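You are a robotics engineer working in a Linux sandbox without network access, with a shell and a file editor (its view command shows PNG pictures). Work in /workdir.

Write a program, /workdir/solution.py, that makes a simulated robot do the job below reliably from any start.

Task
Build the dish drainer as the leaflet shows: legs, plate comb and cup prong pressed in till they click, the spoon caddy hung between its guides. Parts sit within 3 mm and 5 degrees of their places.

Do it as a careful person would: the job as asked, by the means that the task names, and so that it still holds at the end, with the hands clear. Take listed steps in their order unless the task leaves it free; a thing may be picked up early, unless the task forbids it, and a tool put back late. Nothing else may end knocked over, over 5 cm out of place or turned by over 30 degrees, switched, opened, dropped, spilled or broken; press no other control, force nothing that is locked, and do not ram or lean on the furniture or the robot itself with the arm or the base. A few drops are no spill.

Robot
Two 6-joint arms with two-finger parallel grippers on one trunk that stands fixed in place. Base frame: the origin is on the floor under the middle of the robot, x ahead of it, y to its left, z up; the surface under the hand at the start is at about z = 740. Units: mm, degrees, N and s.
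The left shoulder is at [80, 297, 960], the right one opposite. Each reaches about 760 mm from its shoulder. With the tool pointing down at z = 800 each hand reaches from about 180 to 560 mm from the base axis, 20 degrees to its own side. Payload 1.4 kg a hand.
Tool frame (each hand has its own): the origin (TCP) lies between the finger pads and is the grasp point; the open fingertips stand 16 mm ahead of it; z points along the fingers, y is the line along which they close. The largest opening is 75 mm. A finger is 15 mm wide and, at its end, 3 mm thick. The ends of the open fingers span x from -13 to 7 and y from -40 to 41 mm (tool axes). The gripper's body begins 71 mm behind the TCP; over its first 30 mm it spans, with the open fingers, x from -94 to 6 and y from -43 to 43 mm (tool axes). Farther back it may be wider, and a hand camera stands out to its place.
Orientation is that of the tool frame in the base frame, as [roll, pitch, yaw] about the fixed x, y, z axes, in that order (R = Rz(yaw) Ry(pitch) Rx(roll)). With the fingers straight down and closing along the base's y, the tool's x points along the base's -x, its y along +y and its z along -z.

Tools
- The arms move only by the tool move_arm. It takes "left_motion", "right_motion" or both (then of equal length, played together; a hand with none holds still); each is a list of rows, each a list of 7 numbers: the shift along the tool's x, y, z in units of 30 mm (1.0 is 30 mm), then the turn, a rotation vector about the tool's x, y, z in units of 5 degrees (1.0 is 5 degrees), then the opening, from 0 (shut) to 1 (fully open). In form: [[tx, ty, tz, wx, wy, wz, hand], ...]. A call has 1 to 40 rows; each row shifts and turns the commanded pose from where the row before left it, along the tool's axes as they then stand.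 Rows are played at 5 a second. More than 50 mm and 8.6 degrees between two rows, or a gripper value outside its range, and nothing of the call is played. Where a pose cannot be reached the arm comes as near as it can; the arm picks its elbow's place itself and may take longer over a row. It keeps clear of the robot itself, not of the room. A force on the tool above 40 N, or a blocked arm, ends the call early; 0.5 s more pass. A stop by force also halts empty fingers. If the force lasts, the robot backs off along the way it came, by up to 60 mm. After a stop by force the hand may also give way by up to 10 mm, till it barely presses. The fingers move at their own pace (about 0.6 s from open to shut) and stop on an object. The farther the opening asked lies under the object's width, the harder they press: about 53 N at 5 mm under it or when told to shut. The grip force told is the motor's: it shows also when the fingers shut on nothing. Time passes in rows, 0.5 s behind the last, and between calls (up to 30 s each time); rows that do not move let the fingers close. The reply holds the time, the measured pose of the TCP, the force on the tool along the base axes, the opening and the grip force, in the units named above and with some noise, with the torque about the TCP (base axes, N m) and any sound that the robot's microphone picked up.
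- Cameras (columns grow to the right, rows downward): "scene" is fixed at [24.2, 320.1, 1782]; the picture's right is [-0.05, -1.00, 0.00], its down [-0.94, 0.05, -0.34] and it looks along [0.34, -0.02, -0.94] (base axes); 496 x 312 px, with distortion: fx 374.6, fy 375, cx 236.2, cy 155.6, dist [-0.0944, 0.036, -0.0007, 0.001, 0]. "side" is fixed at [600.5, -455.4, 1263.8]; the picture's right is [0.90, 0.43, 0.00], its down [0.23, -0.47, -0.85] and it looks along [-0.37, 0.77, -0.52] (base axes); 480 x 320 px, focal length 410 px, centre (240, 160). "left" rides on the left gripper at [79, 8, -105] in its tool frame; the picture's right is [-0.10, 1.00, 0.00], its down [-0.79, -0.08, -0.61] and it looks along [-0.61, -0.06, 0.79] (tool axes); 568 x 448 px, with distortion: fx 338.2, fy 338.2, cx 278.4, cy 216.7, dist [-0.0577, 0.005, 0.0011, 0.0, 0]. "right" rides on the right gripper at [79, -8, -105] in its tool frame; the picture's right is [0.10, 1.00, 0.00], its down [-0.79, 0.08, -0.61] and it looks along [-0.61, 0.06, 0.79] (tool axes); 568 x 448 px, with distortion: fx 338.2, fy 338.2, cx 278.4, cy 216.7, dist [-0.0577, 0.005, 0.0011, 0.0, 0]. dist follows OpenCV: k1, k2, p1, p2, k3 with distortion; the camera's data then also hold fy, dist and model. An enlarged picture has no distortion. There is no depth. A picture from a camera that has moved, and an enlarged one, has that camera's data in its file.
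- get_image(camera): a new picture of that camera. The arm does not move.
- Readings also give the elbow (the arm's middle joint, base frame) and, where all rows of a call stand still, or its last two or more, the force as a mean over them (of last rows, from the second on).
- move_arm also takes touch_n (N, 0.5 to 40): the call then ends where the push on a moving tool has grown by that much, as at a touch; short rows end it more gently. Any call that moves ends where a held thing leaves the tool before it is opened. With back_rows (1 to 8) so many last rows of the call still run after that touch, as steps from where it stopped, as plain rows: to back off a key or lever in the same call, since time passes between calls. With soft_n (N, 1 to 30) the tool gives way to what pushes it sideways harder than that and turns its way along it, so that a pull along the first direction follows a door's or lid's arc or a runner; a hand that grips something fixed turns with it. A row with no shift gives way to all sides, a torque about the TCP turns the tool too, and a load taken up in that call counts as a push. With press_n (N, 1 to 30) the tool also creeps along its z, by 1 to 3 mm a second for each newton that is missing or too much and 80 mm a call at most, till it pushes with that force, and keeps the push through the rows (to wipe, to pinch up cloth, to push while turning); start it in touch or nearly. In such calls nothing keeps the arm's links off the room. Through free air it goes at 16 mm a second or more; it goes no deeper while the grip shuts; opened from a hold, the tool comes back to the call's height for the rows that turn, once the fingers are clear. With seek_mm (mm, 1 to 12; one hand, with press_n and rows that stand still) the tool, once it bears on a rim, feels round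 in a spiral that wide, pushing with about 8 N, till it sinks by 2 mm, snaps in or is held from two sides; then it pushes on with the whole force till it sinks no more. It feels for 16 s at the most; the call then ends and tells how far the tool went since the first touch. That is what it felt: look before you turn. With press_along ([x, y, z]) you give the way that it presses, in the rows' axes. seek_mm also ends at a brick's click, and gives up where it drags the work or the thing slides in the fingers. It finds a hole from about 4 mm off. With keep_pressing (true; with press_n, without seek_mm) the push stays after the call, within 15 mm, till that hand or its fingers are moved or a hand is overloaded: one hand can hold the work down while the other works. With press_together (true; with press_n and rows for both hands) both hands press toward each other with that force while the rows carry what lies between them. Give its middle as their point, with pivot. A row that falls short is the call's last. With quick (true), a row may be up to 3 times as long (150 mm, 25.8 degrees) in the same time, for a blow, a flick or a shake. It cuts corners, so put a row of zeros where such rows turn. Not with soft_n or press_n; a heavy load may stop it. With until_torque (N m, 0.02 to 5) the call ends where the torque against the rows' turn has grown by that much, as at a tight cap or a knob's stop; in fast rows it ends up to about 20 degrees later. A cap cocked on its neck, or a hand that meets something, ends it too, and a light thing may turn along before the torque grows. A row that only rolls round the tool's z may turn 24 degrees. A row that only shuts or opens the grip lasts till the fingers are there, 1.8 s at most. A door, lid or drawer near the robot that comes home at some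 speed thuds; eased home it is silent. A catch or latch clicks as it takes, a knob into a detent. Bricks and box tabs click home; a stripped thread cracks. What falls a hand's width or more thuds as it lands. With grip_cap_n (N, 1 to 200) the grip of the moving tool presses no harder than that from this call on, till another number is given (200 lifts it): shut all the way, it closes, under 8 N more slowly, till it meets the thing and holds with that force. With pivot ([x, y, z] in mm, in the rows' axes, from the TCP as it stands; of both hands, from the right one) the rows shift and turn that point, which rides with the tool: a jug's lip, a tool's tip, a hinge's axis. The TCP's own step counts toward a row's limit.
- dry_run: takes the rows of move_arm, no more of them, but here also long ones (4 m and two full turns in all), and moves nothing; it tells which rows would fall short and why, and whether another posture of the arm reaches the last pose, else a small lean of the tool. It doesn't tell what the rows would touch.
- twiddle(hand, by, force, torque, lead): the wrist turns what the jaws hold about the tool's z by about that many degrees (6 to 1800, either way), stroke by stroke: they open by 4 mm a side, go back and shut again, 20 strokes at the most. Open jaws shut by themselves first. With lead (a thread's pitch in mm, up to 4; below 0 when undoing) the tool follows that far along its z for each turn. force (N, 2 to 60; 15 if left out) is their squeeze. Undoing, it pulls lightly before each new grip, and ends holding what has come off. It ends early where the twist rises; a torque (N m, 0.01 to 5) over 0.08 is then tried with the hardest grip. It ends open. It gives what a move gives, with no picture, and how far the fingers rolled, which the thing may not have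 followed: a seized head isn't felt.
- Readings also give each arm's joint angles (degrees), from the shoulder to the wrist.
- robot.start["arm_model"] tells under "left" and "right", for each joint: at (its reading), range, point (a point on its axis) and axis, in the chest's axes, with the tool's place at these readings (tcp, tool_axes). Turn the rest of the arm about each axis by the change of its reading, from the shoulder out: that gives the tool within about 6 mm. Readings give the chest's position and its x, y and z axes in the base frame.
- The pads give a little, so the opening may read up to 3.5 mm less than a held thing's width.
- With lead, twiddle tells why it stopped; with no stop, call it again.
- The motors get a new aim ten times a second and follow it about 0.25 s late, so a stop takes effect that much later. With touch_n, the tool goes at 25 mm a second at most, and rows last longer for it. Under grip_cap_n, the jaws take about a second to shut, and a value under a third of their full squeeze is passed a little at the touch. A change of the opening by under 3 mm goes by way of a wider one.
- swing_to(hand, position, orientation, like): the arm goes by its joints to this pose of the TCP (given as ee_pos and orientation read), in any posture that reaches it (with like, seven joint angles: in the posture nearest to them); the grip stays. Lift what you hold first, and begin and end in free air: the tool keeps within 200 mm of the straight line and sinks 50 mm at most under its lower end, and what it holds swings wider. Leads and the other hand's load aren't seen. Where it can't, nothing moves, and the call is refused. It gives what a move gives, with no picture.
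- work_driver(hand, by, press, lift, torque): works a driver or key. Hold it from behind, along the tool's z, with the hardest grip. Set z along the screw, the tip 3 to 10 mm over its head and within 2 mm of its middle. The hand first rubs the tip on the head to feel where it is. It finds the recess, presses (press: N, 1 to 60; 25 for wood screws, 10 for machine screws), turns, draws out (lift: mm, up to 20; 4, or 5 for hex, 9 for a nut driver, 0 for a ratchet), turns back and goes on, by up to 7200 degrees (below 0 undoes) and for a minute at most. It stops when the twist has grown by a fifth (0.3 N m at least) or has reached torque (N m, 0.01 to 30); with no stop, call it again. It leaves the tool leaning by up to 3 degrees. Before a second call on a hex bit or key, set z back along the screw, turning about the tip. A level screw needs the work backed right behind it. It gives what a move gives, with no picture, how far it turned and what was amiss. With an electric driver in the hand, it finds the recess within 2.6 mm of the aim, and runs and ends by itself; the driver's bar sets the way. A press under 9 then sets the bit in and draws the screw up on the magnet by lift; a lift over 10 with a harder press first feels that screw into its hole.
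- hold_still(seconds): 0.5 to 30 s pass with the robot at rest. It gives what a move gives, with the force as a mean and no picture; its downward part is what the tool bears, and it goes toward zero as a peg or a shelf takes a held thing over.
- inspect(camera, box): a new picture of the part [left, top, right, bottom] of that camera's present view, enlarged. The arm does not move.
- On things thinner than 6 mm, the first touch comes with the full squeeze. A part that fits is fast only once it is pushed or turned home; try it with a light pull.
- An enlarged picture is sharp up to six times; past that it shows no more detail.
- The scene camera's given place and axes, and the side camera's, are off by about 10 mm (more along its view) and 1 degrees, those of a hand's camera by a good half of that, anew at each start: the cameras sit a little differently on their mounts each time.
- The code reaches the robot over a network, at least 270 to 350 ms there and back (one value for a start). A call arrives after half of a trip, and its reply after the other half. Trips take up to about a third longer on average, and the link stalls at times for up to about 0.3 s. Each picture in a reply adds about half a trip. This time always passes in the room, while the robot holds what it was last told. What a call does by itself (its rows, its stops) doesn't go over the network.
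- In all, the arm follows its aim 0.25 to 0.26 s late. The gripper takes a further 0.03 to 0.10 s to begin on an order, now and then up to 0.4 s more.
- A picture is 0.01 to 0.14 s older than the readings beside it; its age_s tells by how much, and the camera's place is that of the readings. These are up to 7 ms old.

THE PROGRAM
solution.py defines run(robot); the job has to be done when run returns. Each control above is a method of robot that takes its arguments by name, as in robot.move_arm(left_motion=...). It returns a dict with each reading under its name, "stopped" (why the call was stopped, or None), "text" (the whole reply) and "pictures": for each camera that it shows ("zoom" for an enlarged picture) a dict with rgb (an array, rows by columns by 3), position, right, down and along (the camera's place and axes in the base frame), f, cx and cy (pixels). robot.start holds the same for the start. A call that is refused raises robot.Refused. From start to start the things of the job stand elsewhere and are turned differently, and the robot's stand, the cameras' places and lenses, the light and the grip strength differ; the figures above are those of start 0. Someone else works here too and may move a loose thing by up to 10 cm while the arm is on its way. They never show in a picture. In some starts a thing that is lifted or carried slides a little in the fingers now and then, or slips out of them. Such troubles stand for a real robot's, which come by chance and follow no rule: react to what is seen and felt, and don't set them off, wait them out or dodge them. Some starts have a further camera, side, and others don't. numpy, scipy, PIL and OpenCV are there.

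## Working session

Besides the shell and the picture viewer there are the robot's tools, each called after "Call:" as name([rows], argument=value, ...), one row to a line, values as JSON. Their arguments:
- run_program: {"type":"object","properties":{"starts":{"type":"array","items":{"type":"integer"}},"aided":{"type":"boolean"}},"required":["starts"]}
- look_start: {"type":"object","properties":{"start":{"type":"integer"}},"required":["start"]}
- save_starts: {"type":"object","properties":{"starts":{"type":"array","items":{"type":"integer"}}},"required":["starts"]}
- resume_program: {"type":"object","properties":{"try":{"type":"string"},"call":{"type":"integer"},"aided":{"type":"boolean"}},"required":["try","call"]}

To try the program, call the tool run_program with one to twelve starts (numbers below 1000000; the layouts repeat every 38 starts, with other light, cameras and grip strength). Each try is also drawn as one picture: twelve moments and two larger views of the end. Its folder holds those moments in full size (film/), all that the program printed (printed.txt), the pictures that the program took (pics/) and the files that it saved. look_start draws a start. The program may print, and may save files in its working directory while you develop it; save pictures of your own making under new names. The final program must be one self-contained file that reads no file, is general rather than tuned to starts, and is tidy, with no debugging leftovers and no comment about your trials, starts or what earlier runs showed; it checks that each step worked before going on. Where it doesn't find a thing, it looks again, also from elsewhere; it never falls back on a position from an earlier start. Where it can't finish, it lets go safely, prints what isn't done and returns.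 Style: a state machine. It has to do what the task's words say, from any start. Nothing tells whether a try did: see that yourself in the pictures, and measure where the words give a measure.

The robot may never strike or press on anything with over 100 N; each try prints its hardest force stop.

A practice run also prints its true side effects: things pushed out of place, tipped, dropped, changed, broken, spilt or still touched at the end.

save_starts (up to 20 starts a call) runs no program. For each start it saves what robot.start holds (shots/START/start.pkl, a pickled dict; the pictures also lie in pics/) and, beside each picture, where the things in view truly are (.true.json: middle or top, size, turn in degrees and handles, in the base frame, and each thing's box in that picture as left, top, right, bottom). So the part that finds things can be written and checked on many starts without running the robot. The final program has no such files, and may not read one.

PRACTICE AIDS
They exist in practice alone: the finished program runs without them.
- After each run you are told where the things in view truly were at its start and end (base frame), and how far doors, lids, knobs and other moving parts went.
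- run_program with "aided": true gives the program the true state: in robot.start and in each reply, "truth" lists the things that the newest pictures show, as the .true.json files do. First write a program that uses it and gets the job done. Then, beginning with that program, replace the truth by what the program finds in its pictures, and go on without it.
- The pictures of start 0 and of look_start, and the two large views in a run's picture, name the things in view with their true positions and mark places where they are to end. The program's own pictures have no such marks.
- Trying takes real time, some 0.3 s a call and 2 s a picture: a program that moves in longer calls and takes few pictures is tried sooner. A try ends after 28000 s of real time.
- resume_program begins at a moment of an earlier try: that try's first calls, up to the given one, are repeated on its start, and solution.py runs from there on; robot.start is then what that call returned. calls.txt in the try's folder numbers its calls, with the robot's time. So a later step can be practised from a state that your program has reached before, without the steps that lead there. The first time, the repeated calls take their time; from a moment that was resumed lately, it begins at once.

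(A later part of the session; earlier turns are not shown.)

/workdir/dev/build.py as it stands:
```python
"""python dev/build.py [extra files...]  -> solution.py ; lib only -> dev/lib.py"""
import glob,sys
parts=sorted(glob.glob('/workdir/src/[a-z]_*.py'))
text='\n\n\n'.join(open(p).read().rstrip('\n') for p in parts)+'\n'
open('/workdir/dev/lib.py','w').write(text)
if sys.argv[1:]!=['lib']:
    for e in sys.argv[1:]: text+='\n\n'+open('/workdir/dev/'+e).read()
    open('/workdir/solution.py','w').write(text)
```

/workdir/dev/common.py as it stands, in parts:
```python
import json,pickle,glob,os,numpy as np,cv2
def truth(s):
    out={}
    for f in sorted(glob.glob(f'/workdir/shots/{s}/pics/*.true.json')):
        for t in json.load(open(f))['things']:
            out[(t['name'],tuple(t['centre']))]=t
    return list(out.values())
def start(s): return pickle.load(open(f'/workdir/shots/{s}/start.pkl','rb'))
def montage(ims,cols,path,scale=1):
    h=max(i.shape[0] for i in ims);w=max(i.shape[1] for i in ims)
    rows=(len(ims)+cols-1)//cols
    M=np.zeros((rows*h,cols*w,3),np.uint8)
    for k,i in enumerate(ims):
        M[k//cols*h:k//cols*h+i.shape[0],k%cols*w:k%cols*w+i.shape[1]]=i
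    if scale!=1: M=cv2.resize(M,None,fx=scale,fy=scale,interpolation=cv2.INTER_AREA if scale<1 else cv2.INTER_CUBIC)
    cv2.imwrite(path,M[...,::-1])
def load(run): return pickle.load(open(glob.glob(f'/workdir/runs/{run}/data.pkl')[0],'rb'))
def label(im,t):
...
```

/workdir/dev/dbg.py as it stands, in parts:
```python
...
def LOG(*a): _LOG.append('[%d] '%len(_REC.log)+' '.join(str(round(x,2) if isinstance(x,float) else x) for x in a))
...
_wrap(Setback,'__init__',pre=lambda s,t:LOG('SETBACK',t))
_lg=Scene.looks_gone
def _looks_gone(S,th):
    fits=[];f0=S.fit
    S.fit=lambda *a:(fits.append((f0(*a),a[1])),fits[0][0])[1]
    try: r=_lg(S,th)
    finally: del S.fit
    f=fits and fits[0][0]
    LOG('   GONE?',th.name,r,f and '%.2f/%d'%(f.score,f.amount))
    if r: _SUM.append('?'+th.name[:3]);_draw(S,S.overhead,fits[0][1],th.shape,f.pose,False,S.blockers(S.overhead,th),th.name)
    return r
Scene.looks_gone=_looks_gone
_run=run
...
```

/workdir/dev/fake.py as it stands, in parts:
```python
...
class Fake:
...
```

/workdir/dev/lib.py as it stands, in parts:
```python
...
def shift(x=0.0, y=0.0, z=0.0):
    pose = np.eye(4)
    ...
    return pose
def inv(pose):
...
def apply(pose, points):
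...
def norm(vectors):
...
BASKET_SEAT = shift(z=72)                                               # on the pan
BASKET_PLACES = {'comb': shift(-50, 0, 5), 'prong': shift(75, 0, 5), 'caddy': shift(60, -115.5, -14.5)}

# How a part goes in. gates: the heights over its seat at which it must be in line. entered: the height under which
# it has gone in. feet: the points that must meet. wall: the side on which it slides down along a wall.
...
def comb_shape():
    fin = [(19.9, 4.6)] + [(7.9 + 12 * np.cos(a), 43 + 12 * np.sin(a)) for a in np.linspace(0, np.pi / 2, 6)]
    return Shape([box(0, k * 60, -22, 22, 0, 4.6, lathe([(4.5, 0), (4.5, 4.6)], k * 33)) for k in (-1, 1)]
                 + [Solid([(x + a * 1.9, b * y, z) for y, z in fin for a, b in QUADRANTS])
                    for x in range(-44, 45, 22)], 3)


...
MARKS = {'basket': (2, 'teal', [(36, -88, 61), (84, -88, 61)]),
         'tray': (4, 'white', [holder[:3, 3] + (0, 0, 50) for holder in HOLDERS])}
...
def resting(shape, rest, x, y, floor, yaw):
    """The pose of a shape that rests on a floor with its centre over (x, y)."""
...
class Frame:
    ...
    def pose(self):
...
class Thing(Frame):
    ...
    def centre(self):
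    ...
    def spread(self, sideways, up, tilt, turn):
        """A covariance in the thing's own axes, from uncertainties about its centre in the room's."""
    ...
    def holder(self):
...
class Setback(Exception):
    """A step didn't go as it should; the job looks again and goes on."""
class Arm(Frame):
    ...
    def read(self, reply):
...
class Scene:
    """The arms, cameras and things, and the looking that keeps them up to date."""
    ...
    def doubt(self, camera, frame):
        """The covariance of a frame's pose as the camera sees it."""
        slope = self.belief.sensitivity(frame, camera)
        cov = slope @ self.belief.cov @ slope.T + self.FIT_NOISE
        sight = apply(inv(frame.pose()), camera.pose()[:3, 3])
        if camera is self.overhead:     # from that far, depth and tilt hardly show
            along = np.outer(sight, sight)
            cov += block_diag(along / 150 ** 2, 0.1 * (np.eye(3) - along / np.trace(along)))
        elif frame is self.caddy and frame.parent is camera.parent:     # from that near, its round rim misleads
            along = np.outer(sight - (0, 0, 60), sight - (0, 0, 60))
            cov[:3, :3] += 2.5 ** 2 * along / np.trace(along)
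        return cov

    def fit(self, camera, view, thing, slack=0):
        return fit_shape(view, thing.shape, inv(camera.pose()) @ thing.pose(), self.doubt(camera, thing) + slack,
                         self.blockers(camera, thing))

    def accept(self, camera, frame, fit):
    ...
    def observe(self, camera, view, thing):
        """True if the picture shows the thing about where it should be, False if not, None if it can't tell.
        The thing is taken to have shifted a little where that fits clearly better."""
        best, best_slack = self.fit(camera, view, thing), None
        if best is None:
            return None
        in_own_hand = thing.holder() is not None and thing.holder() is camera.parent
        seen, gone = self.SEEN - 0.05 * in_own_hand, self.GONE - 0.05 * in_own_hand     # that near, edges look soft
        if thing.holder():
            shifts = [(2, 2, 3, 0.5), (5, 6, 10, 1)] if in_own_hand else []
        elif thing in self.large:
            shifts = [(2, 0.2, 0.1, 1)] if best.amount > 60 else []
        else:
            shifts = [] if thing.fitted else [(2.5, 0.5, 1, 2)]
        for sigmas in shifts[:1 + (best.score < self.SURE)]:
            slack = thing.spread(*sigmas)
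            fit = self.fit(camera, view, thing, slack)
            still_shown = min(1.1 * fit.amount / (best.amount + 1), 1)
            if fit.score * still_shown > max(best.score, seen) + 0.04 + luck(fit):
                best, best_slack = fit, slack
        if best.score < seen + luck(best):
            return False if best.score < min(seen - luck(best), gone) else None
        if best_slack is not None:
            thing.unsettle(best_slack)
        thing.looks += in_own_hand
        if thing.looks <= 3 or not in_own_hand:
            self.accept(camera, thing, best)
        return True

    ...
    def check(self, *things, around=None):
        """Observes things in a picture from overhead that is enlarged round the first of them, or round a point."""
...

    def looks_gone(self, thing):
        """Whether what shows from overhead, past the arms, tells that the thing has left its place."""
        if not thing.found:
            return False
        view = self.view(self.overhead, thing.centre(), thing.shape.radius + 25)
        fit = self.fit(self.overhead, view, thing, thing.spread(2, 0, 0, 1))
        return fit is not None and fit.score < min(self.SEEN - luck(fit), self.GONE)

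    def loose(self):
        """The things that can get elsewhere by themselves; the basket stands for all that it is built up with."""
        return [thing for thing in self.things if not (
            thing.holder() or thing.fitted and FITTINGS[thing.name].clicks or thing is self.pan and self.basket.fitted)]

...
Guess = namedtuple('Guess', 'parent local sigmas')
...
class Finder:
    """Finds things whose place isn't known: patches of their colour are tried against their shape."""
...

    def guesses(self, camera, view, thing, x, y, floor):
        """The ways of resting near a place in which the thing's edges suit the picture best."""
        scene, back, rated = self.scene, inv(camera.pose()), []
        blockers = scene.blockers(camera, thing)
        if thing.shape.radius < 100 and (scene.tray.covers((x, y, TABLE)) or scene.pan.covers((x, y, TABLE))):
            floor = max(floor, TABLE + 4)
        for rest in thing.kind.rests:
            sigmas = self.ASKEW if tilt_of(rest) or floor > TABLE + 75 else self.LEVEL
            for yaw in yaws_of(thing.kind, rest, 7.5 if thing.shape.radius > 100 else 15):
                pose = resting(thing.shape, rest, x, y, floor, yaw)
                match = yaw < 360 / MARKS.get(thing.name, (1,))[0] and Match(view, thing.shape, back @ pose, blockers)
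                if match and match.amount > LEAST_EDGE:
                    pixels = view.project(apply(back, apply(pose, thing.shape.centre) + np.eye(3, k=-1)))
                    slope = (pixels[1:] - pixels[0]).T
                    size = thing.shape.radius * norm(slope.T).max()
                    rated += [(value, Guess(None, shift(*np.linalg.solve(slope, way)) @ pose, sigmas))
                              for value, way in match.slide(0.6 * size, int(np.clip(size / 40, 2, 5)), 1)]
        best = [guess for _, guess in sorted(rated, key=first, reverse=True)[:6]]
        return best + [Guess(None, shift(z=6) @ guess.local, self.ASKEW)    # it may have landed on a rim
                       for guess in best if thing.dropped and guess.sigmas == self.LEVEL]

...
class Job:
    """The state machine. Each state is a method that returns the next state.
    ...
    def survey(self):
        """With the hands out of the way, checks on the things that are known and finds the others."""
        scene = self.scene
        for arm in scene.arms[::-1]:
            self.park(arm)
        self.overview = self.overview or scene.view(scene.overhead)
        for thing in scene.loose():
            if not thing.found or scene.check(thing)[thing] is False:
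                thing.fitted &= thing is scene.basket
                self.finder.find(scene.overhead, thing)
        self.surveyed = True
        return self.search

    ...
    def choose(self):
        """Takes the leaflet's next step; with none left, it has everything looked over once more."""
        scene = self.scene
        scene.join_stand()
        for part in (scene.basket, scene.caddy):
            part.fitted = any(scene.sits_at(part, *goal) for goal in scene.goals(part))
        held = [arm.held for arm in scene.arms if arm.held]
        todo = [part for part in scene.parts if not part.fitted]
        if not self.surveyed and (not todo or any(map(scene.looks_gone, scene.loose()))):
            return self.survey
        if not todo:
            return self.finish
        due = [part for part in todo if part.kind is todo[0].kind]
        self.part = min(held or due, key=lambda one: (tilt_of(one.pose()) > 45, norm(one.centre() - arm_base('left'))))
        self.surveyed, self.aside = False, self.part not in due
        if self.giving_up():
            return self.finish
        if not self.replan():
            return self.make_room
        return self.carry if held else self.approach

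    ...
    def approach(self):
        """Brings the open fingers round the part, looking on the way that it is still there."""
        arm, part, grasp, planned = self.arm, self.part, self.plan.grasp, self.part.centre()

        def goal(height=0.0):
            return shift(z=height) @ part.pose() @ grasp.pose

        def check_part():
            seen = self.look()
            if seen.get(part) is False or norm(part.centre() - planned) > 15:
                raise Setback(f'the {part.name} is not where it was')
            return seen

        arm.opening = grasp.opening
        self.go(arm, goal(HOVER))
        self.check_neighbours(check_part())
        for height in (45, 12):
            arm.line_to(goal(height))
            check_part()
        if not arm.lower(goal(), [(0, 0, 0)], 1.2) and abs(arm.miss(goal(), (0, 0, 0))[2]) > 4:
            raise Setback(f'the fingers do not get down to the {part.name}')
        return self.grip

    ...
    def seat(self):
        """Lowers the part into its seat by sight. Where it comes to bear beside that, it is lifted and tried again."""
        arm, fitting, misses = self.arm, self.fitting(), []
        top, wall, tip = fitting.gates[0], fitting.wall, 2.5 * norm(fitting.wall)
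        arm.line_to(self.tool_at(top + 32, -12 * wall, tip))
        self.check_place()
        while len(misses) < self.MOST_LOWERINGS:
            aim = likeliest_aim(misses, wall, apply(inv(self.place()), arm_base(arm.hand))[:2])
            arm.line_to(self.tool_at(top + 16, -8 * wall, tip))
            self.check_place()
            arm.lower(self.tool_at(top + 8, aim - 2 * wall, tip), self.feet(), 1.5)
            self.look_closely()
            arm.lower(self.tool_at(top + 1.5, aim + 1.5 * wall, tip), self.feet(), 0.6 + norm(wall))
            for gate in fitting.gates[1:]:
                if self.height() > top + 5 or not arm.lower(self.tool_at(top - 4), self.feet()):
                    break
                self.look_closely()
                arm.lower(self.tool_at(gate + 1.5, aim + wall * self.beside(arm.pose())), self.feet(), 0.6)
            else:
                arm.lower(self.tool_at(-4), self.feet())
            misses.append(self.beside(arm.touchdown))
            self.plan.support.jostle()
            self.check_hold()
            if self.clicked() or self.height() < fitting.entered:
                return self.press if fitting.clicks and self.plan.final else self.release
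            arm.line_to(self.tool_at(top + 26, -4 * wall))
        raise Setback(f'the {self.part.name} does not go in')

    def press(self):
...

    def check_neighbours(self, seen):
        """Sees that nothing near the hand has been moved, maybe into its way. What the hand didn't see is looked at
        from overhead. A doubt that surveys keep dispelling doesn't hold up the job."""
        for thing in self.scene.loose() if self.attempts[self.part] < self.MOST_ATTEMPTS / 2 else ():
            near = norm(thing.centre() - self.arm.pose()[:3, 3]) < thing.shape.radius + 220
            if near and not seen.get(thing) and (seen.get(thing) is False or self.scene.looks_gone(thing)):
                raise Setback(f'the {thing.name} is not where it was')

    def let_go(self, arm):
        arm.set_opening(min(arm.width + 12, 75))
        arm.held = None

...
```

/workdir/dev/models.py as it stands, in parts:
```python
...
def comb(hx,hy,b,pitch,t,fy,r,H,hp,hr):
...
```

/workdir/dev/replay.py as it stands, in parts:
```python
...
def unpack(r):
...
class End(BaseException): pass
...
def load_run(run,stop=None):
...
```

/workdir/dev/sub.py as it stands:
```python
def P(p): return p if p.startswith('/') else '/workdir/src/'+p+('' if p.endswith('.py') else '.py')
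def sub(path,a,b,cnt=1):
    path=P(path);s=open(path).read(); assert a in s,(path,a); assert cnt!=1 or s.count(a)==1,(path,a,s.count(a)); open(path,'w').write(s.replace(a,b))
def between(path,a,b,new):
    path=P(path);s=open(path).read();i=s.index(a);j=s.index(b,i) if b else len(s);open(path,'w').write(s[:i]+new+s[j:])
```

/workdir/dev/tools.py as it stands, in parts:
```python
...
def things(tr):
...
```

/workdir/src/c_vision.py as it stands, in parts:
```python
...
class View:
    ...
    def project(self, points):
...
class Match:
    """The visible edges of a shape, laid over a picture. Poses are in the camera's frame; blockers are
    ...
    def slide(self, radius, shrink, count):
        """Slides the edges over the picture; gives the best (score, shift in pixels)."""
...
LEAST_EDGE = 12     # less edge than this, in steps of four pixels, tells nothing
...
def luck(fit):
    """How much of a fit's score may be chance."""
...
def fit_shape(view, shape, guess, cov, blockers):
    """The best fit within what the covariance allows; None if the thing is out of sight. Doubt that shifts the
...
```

```bash
cd /workdir/dev; cat > e_.py <<'EOF'
from sub import *
sub('g_scene',"""        sight = apply(inv(frame.pose()), camera.pose()[:3, 3])
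        if camera is self.overhead:     # from that far, depth and tilt hardly show
            along = np.outer(sight, sight)
            cov += block_diag(along / 150 ** 2, 0.1 * (np.eye(3) - along / np.trace(along)))
        elif frame is self.caddy and frame.parent is camera.parent:     # from that near, its round rim misleads
            along = np.outer(sight - (0, 0, 60), sight - (0, 0, 60))
            cov[:3, :3] += 2.5 ** 2 * along / np.trace(along)
""","""        if camera is self.overhead:     # from that far, depth and tilt hardly show
            sight = apply(inv(frame.pose()), camera.pose()[:3, 3]) / 150
            cov += block_diag(np.outer(sight, sight), 0.1 * (np.eye(3) - np.outer(sight, sight) / (sight @ sight)))
""")
between('g_scene',"    def looks_gone","    def loose","")
sub('g_scene',"""    def fit(self, camera, view, thing, slack=0):
        return fit_shape(view, thing.shape, inv(camera.pose()) @ thing.pose(), self.doubt(camera, thing) + slack,
                         self.blockers(camera, thing))
""","""    def fit(self, camera, view, thing, slack=0, offset=np.eye(4)):
        return fit_shape(view, thing.shape, inv(camera.pose()) @ thing.pose() @ offset,
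                         self.doubt(camera, thing) + slack, self.blockers(camera, thing))
""")
sub('g_scene',"""        for sigmas in shifts[:1 + (best.score < self.SURE)]:
            slack = thing.spread(*sigmas)
            fit = self.fit(camera, view, thing, slack)
            still_shown = min(1.1 * fit.amount / (best.amount + 1), 1)
            if fit.score * still_shown > max(best.score, seen) + 0.04 + luck(fit):
                best, best_slack = fit, slack
""","""        trials = [(sigmas, 0) for sigmas in shifts[:1 + (best.score < self.SURE)]]
        if thing is self.comb:      # a fin further on, it looks much the same
            trials += itertools.product(shifts[:1], (-FIN_PITCH, FIN_PITCH))
        for sigmas, way in trials:
            slack = thing.spread(*sigmas)
            fit = self.fit(camera, view, thing, slack, shift(way)) or best
            still_shown = min(1.1 * fit.amount / (best.amount + 1), 1)
            if fit.score * still_shown > max(best.score, seen) + (0.07 if way else 0.04) + luck(fit):
                best, best_slack = fit, slack + np.diag([way ** 2, 0, 0, 0, 0, 0])
""")
sub('d_parts',"for x in range(-44, 45, 22)], 3)","for x in FIN_PITCH * np.arange(-2, 3)], 3)")
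sub('d_parts',"""shift(60, -115.5, -14.5)}
""","""shift(60, -115.5, -14.5)}
FIN_PITCH = 22                                                          # of the comb
""")
sub('h_find',"""        scene, back, rated = self.scene, inv(camera.pose()), []
        blockers = scene.blockers(camera, thing)
""","""        scene, rated = self.scene, []
""")
between('h_find',"                pose = resting(thing.shape, rest, x, y, floor, yaw)","        best = [guess for","""                if yaw < 360 / MARKS.get(thing.name, (1,))[0]:
                    slid = self.slide(camera, view, thing, resting(thing.shape, rest, x, y, floor, yaw))
                    rated += [(value, Guess(None, pose, sigmas)) for value, pose in slid]
""")
sub('h_find',"""    def guesses(self""",'''    def slide(self, camera, view, thing, pose):
        """Slides the thing's shape sideways from a pose to where its edges suit best: [(how well, pose)], or []."""
        back = inv(camera.pose())
        match = Match(view, thing.shape, back @ pose, self.scene.blockers(camera, thing))
        if match.amount <= LEAST_EDGE:
            return []
        pixels = view.project(apply(back, apply(pose, thing.shape.centre) + np.eye(3, k=-1)))
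        slope = (pixels[1:] - pixels[0]).T
        size = thing.shape.radius * norm(slope.T).max()
        return [(value, shift(*np.linalg.solve(slope, way)) @ pose)
                for value, way in match.slide(0.6 * size, int(np.clip(size / 40, 2, 5)), 1)]

    def looks_gone(self, thing):
        """Whether what shows from overhead, past the arms, tells that the thing has left its place: it isn't seen
        there, or, as when it was pushed along an edge, it is seen clearly better nearby."""
        scene, camera, slack = self.scene, self.scene.overhead, thing.spread(2, 0, 0, 1)
        view = thing.found and scene.view(camera, thing.centre(), thing.shape.radius + 25)
        fit = view and scene.fit(camera, view, thing, slack)
        if not fit:
            return False
        offsets = [inv(thing.pose()) @ pose for _, pose in self.slide(camera, view, thing, thing.pose())]
        rivals = [scene.fit(camera, view, thing, slack, offset) for offset in offsets if norm(offset[:3, 3]) > 6]
        return (fit.score < min(scene.SEEN - luck(fit), scene.GONE)
                or any(rival and rival.score > fit.score + 0.07 + luck(rival) for rival in rivals))

    def guesses(self''')
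sub('j_job',"any(map(scene.looks_gone, scene.loose()))","any(map(self.finder.looks_gone, scene.loose()))")
sub('j_job',"if not thing.found or scene.check(thing)[thing] is False:","if not thing.found or self.finder.looks_gone(thing) or scene.check(thing)[thing] is False:")
between('j_job',"    def check_neighbours","    def let_go",'''    def check_surroundings(self, seen):
        """Sees, also from overhead, that nothing near the hand has been moved, maybe into its way. A doubt that
        surveys keep dispelling doesn't hold up the job."""
        for thing in self.scene.loose() if self.attempts[self.part] < self.MOST_ATTEMPTS / 3 else ():
            near = norm(thing.centre() - self.arm.pose()[:3, 3]) < thing.shape.radius + 220
            if near and (seen.get(thing) is False or self.finder.looks_gone(thing)):
                raise Setback(f'the {thing.name} is not where it was')

''')
sub('j_job',"check_neighbours","check_surroundings",2)
sub('j_job',"""        raise Setback(f'the {self.part.name} does not go in')
""","""        self.bad_looks += 2 * (self.part.name != 'leg')     # a leg's hold is plain to see, and it can't be laid down
        raise Setback(f'the {self.part.name} does not go in')
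""")
s=open('dbg.py').read()
s=s.replace("_lg=Scene.looks_gone\ndef _looks_gone(S,th):\n    fits=[];f0=S.fit\n    S.fit=lambda *a:(fits.append((f0(*a),a[1])),fits[0][0])[1]\n    try: r=_lg(S,th)","_lg=Finder.looks_gone\ndef _looks_gone(F,th):\n    S=F.scene;fits=[];f0=S.fit\n    S.fit=lambda *a:(fits.append((f0(*a),a[1])),fits[-1][0])[1]\n    try: r=_lg(F,th)").replace("Scene.looks_gone=","Finder.looks_gone=").replace("f and '%.2f/%d'%(f.score,f.amount))\n    if r","*['%.2f/%d'%(x.score,x.amount) for x,_ in fits if x])\n    if r")
open('dbg.py','w').write(s)
EOF
python e_.py; python build.py lib; awk 'length>120' ../src/*.py; sed -n 95,201p ../src/c_vision.py
```

```text
    (body, pose, margin)."""

    def __init__(self, view, shape, pose, blockers):
        eye = inv(pose)[:3, 3]
        index = shape.seen_edges(eye, np.flatnonzero(view.shows(apply(pose, shape.points))))
        for body, body_pose, margin in blockers:
            back = inv(body_pose)
            index = index[~body.hides(apply(back @ pose, shape.points[index]), back[:3, 3], -margin)]
        self.view, self.points = view, shape.points[index]
        self.pixels = view.project(apply(pose, self.points))
        tangents = 10 * (view.project(apply(pose, self.points + 0.1 * shape.along[index])) - self.pixels)
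        scale = norm(tangents) + 1e-9
        self.normals = tangents[:, ::-1] * (1, -1) / scale[:, None]
        plainness = np.where(shape.hollow[index], 0.2, np.where(shape.on_outline(eye, index), 1, 0.5))
        self.weight = np.minimum(scale * shape.length[index] / 4, 1) * plainness
        self.amount = self.weight.sum()
        self.offsets = self.strength = None

    def flow(self, pose, directions):
        """How far each point goes along a direction in the picture for a small move of the thing."""
        points = apply(pose, self.points)
        slope = directions * self.view.f / points[:, 2:]
        slope = np.c_[slope, -(slope * points[:, :2]).sum(1) / points[:, 2]] @ pose[:3, :3]
        return np.c_[slope, np.radians(np.cross(self.points, slope))]

    def slide(self, radius, shrink, count):
        """Slides the edges over the picture; gives the best (score, shift in pixels)."""
        maps = self.view.edge_maps(shrink)
        pick = np.searchsorted(np.cumsum(self.weight), np.linspace(0, self.amount, 200, endpoint=False))
        bins = np.rint(np.arctan2(self.normals[pick, 1], self.normals[pick, 0]) * 8 / np.pi).astype(int) % 8
        r = int(radius / shrink) + 1
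        padded = np.pad(maps, ((0, 0), (r, r + 1), (r, r + 1)))
        sums = np.zeros((2 * r + 1, 2 * r + 1), np.float32)
        for k, (u, v) in zip(bins, ((self.pixels[pick] + 0.5) / shrink).astype(int)):
            sums += padded[k, v:v + 2 * r + 1, u:u + 2 * r + 1]
        return [(value / len(pick), (place - r) * shrink) for value, place in peaks(sums, count, 2)]

    def find_edges(self, reach):
        self.offsets, self.strength = self.view.edges_across(self.pixels, self.normals, reach)

    def residuals(self, pose, blur):
        """For each point, the gap to the edge that suits it best, and how much that edge counts."""
        moved = ((self.view.project(apply(pose, self.points)) - self.pixels) * self.normals).sum(1)
        gaps = self.offsets - moved[:, None]
        liking = self.strength * np.exp(-0.5 * np.minimum((gaps / blur) ** 2, 50))
        pick = np.arange(len(gaps)), liking.argmax(1)
        return gaps[pick], liking[pick] * self.weight


Fit = namedtuple('Fit', 'score pose information amount')
LEAST_EDGE = 12     # less edge than this, in steps of four pixels, tells nothing
first = itemgetter(0)


def luck(fit):
    """How much of a fit's score may be chance."""
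    return 4 / (fit.amount + 10)


def refine(view, shape, guess, cov, blockers, start, blur):
    """Pulls the shape's edges onto the picture's, from coarse to fine, held back by the guess's covariance."""
    pose, stiffness = start, np.linalg.inv(cov)
    for blur in [b for b in (8, 4) if b < 2 * blur] + [2, 1]:
        match = Match(view, shape, pose, blockers)
        if match.amount < LEAST_EDGE / 2:
            return Fit(0.0, pose, np.zeros((6, 6)), 0.0)
        match.find_edges(2 * blur + 2)
        pixels_per_mm = view.f[0] / np.median(apply(pose, match.points)[:, 2])
        trust = min(1.0, 16 * blur ** 2 / match.amount) / ((0.35 * blur) ** 2 + (0.12 * pixels_per_mm) ** 2)
        for _ in range(5):
            gaps, liking = match.residuals(pose, blur)
            flow = match.flow(pose, match.normals)
            weighted = flow.T * liking * trust
            pull = weighted @ gaps + stiffness @ to_move(inv(pose) @ guess)
            pose = pose @ from_move(np.linalg.solve(weighted @ flow + stiffness, pull))
    score = match.residuals(pose, max(1.0, 0.4 * pixels_per_mm))[1].sum() / (match.amount + 1)
    gone = to_move(inv(guess) @ pose)
    surprise = max(np.sqrt(gone @ stiffness @ gone) - 3, 0)
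    return Fit(score - 0.02 * surprise ** 2, pose, weighted @ flow, match.amount)


def fit_shape(view, shape, guess, cov, blockers):
    """The best fit within what the covariance allows; None if the thing is out of sight. Doubt that shifts the
    thing's image is met by sliding that image; doubt that warps it much, by sliding several warped ones."""
    match = Match(view, shape, guess, blockers)
    if match.amount < LEAST_EDGE:
        return None
    flow = np.stack([match.flow(guess, direction) for direction in np.eye(2)], 1)
    mean, root = np.average(flow, 0, match.weight), np.linalg.cholesky(cov)
    together, warping = mean @ cov @ mean.T, (flow - mean) @ root
    spread = np.sqrt(np.linalg.eigvalsh(together)[1])
    warps, ways = np.linalg.eigh(np.average(warping.transpose(0, 2, 1) @ warping, 0, match.weight))
    wide = warps > 8
    blur = 1 + np.sqrt(np.where(wide, warps / 9, warps).sum())
    starts = [(1.0, guess)]
    if spread > 3:
        gain, starts = cov @ mean.T @ np.linalg.inv(together + np.eye(2)), [(0.0, guess)]
        for steps in itertools.product(np.linspace(-2.4, 2.4, 5), repeat=min(wide.sum(), 2)):
            move = (np.eye(6) - gain @ mean) @ root @ ways[:, 6 - len(steps):] @ steps
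            warped = Match(view, shape, guess @ from_move(move), blockers) if steps else match
            if warped.amount >= LEAST_EDGE:
                starts += [(value, guess @ from_move(move + gain @ way))
                           for value, way in warped.slide(min(3.5 * spread, 200), int(np.clip(blur / 2, 2, 4)), 3)]
    starts = sorted(starts, key=first, reverse=True)[:3 + 3 * wide.any()]
    best = max((refine(view, shape, guess, cov, blockers, start, blur)
                for value, start in starts if value >= 0.8 * starts[0][0]), key=first)
    return best._replace(score=best.score - 0.08 * wide.any())
```

```bash
cd /workdir/dev; cat > t_gone.py <<'EOF'
"""t_gone.py RUN...: shifts beliefs along the things' axes; counts what looks_gone misses and whether find repairs it"""
import sys,time
from fake import *
from replay import *
for run in sys.argv[1:]:
    d,_,R=load_run(run);J=Job(R);J.survey();S=J.scene;F=J.finder
    S.robot=Fake(R.start,dict(scene=sorted([p for n,k,r in R.log[:R.i] if 'camera' in k for p in unpack(r)['pictures'].values()],key=lambda p:p['f'])))
    rng=np.random.default_rng(0);out=[];t=time.time()
    for th in S.things[:8]:
        if F.looks_gone(th): out.append('FALSE '+th.name)
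    t=time.time()-t
    for th in [S.tray,S.basket,S.pan,S.comb,S.caddy]:
        l0=th.local;old=new=0
        for ax in (0,90,180,270):
            for r in (12,21,30,42,60,90):
                a=np.radians(ax+rng.uniform(-3,3));th.local=l0@shift(r*np.cos(a),r*np.sin(a))
                f=S.fit(S.overhead,S.view(S.overhead,th.centre(),th.shape.radius+25),th,th.spread(2,0,0,1));old+=bool(f and f.score>.3)
                if not F.looks_gone(th): new+=1;out.append('[%d %d %.2f]'%(ax,r,f.score if f else -1))
                S.overhead.views=S.overhead.views[:1]
        th.local=l0;out.append('%s %d>%d'%(th.name,old,new))
    print(run,*out,'%.1fs'%t,flush=True)
EOF
(python t_gone.py 032_start124 032_start125 032_start126 028_start115 > /tmp/a.txt 2>&1 &) ; python t_gone.py 032_start127 032_start128 032_start129 032_start130; sleep 20; cat /tmp/a.txt
```

```text
032_start127 [180 12 0.63] tray 15>1 basket 12>0 [180 12 0.60] pan 7>1 comb 9>0 caddy 5>0 0.3s
032_start128 [270 12 0.52] tray 6>1 [90 12 0.66] basket 16>1 [0 12 0.40] [180 12 0.56] pan 7>2 [0 12 0.66] [180 12 0.69] [270 12 0.73] comb 12>3 [180 12 0.75] [270 12 0.72] caddy 4>2 0.3s
032_start129 [180 12 0.58] tray 8>1 [270 12 0.63] basket 14>1 [0 12 0.52] pan 5>1 [0 12 0.71] [90 12 0.69] comb 12>2 [0 12 0.66] [90 12 0.65] caddy 4>2 0.2s
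032_start130 [180 12 0.55] tray 5>1 [90 12 0.58] basket 13>1 [270 12 0.50] pan 4>1 [180 21 0.62] comb 11>1 caddy 3>0 0.2s
032_start124 [180 12 0.61] [270 12 0.61] tray 12>2 [180 60 0.37] [270 12 0.60] basket 13>2 [0 12 0.68] [90 12 0.66] [180 12 0.68] pan 10>3 comb 12>0 [0 12 0.75] [90 12 0.75] [180 12 0.76] [270 12 0.75] caddy 5>4 0.4s
032_start125 [0 12 0.52] tray 7>1 basket 17>0 pan 10>0 comb 11>0 [90 12 0.56] [180 12 0.55] caddy 6>2 0.5s
032_start126 [180 12 0.62] [270 12 0.60] tray 9>2 basket 11>0 [180 12 0.58] pan 10>1 [180 12 0.62] [270 12 0.67] comb 9>2 caddy 5>0 0.3s
028_start115 [90 12 0.61] [270 12 0.61] tray 13>2 basket 16>0 [270 12 0.70] pan 8>1 comb 11>0 caddy 4>0 0.2s
```

```bash
cd /workdir/dev; cat > t_alias.py <<'EOF'
import sys,io,contextlib,numpy as np
from replay import *
for run in sys.argv[1:]:
    d,G,R=load_run(run);J=G['Job'](R);S=J.scene;ob=G['Scene'].observe;out=[]
    def observe(S,c,v,th):
        if th is S.comb and not th.fitted and (f:=S.fit(c,v,th)):
            cov=S.doubt(c,th)+th.spread(*((2,2,3,.5) if th.holder() else (2.5,.5,1,2)))
            a=[G['fit_shape'](v,th.shape,G['inv'](c.pose())@th.pose()@G['shift'](w),cov,S.blockers(c,th)) for w in (0,-22,22)]
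            s=max(f.score,a[0].score if a[0].score>f.score+.06 else 0)
            m=max([x.score*min(1.1*x.amount/(f.amount+1),1)-max(s,.33)-G['luck'](x) for x in a[1:] if x]+[-1])
            out.append('%s%d'%('*' if th.holder() else 't' if J.part is th else '',m*100))
        if S.comb.fitted: raise End()
        return ob(S,c,v,th)
    G['Scene'].observe=observe
    try:
        with contextlib.redirect_stdout(io.StringIO()): J.run()
    except End: pass
    print(run,*out,flush=True)
EOF
(cd ../runs; ls -d 028_* 030_*) | timeout 570 xargs -n1 -P2 python t_alias.py
```

```text
028_start100 -24 -14 -14 -37 -41 -15 -20 -12 -10 -17 -15 -20 -25 -19 -14 -10 -7 -17 -20 -21 -15 -24 -14 -8 -9 -27 t-15 t-19 t-18 *-18 *-26 *-25 *-25 *-26 *-19
028_start110 -16 -18 -20 -45 -16 -15 -18 -15 -28 -17 -25 -29 -18 -16 -15 -21 -18 -36 -59 -68 -59 -45 -18 -19 -24 -19 -19 -24 -17 -26 -27 -32 -24 -25 -15 -17 -16 -17 -19 -15 t-19 t-19 t-18 *-15 *-25 *-26 *-23 *-26 *-20
028_start114 -11 -16 -21 -59 -19 -18 -16 -13 -20 -25 -18 -22 -19 -13 -7 -19 -7 -8 -3 -21 -18 -11 -13 -11 -14 -17 -16 -18 -21 -43 -31 t-9 t-7 t-17 *-20 *-28 *-25 *-24 *-25 *-24
028_start111 -18 -14 -20 -17 -17 -14 -16 -27 -18 -20 -25 -16 -8 -20 -21 -13 -18 -18 -19 -27 -17 -13 -13 -20 -20 -13 t-18 t-17 t-18 *-18 *-24 *-25 t-25 t-9 t-6 t-17 *-20 *-22 *-26 *-22 *-26 *-19
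028_start115 -14 -13 -13 -23 -10 -16 -16 -9 -27 -17 -16 -23 -13 -88 -15 -18 -21 -16 -15 -17 -19 -21 -15 -14 -8 -8 -55 -10 -12 -10 -28 -20 -18 -17 -17 -17 -13 -19 t-12 t-15 t-29 *-29 *-37 *-35 *-36 *-39 *-28
028_start116 -16 -17 -21 -18 -12 -13 -8 -14 -21 -29 -10 -15 -17 -13 -17 -12 -15 -14 -13 -20 -21 -29 -24 -65 -75 t-18 t-17 t-17 *-20 *-26 *-25 t-25 t-8 t-9 t-23 *-23 *-25 *-28 *-25 *-30 *-23 *-25 *-29 *-22 *-24 *-28 *-24 *-23
028_start117 -17 -17 -21 -42 -19 -17 -18 -16 -16 -16 -17 -26 -30 -16 -10 -17 -13 -13 -64 -64 -63 -61 -9 -18 -25 -11 -17 -17 -18 -49 -18 -19 -15 -15 -6 -27 -38 -56 -58 -40 -43 -42 -26 t-18 t-19 t-18 *-16 *-28 *-28 t-15 t-13 t-4 t-21 *-23 *-29 *-30 *-30 *-32 *-28
028_start118 -16 -18 -21 -44 -13 -18 -20 -16 -16 -14 -15 -19 -14 -16 -9 -6 -15 -17 -12 -8 -29 -13 -9 -8 -27 -15 -15 -14 -15 -13 -16 t-19 t-16 t-18 *-16 *-23 *-23 *-19 *-24 *-19
028_start120 -16 -17 -16 -14 -14 -13 -7 -13 -23 -25 -15 -13 -9 -10 -26 -15 -14 -9 -16 -14 -29 -35 -47 -21 -18 -18 -17 -15 -17 -24 -29 -13 -14 t-15 t-17 t-28 *-32 *-33 *-34 *-34 *-33 *-35
028_start119 -11 -14 -19 -15 -14 -14 -11 -17 -31 -20 -18 -15 -21 -29 -18 -16 -19 -7 -21 -31 -46 -48 -85 -36 -22 -20 -21 -19 -13 -16 -16 -15 -14 -8 t-16 t-16 t-15 *-16 *-22 *-24 *-23 *-24 *-20
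028_start121 -8 -16 -21 -61 -32 -26 -11 -17 -14 -15 -14 -24 -17 -15 -15 -16 -22 -11 -11 -6 -7 -18 -18 -17 -14 -26 -17 -16 -24 -27 -11 -17 -32 -20 -19 -15 -13 -12 -14 -12 -16 t-14 t-13 t-14 *-15 *-13 *-20 *-22 *-21 *-25
028_start122 -20 -18 -19 -23 -17 -19 -9 -16 -18 -23 -31 -14 -12 -18 -20 -14 -14 -14 -15 -14 -18 -23 -22 -21 -18 -17 -10 -6 -23 t-18 t-17 t-17 *-19 *-26 *-25 t-28 t-13 t-17 t-16 *-18 *-25 *-26 *-24 *-25 *-24
030_start200 -18 -14 -25 -61 -68 -9 -19 -15 -13 -17 -25 -34 -43 -28 -23 -16 -29 -22 -22 -21 -25 -32 -15 -19 -17 -15 -14 -20 -17 -27 -19 -21 -20 -18 -18 -22 -15 t-16 t-18 t-31 *-35 *-39 *-44 *-35 *-28 *-25
030_start201 -19 -17 -19 -50 -29 -16 -15 -15 -9 -7 -17 -21 -26 -13 -13 -17 -20 -19 -57 -75 -17 -13 -10 -13 -15 -23 -27 -29 -15 -17 -18 -23 -27 -47 -55 t-24 t-18 t-17 *-17 *-22 *-24 *-23 *-25 *-16
030_start208 -14 -15 -15 -62 -21 -20 -14 -15 -22 -20 -24 -30 -18 -9 -19 -25 -11 -41 -43 -34 -24 -46 -15 -12 -12 -13 -23 -27 -29 -15 -30 -18 -13 -16 -20 t-17 t-16 t-18 *-17 *-26 *-26 t-12 t-10 t-8 t-15 *-14 *-16 *-18 *-18 *-21 *-19
```

```bash
cd /workdir/dev; cat > e_.py <<'EOF'
from sub import *
sub('g_scene',"(0.07 if way else 0.04)","0.04")
EOF
python e_.py; cat > mv.py <<'EOF'
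# ---- harness: a thing's believed place is shifted while the arm is on its way, as if the thing had been moved
_go=Job.go;_MV={}
def _mgo(s,arm,pose):
    _go(s,arm,pose);S=s.scene
    st=next((l.split()[2] for l in _LOG[::-1] if ' STATE ' in l),'')
    rng=_MV.setdefault('r',np.random.default_rng(int(abs(S.robot.start['left_ee_pos'][1]*1000))))
    if st in('approach','carry') and _MV.setdefault('n',0)<4 and rng.random()<.2:
        c=[t for t in S.inserts+[S.basket,S.pan,S.pan,s.part,s.part] if not t.fitted and not t.holder() and t.name!='leg']
        t=c[rng.integers(len(c))];a=np.radians(90*rng.integers(4)+rng.uniform(-4,4));r=rng.choice([15,22,42,70]);t.local=t.local@shift(r*np.cos(a),r*np.sin(a));_MV['n']+=1
        LOG('MOVED',t.name,r);_SUM.append('{%s %s %d}'%(st[:3],t.name[:3],r))
Job.go=_mgo
EOF
python build.py dbg.py mv.py
```

```text
(no output)
```

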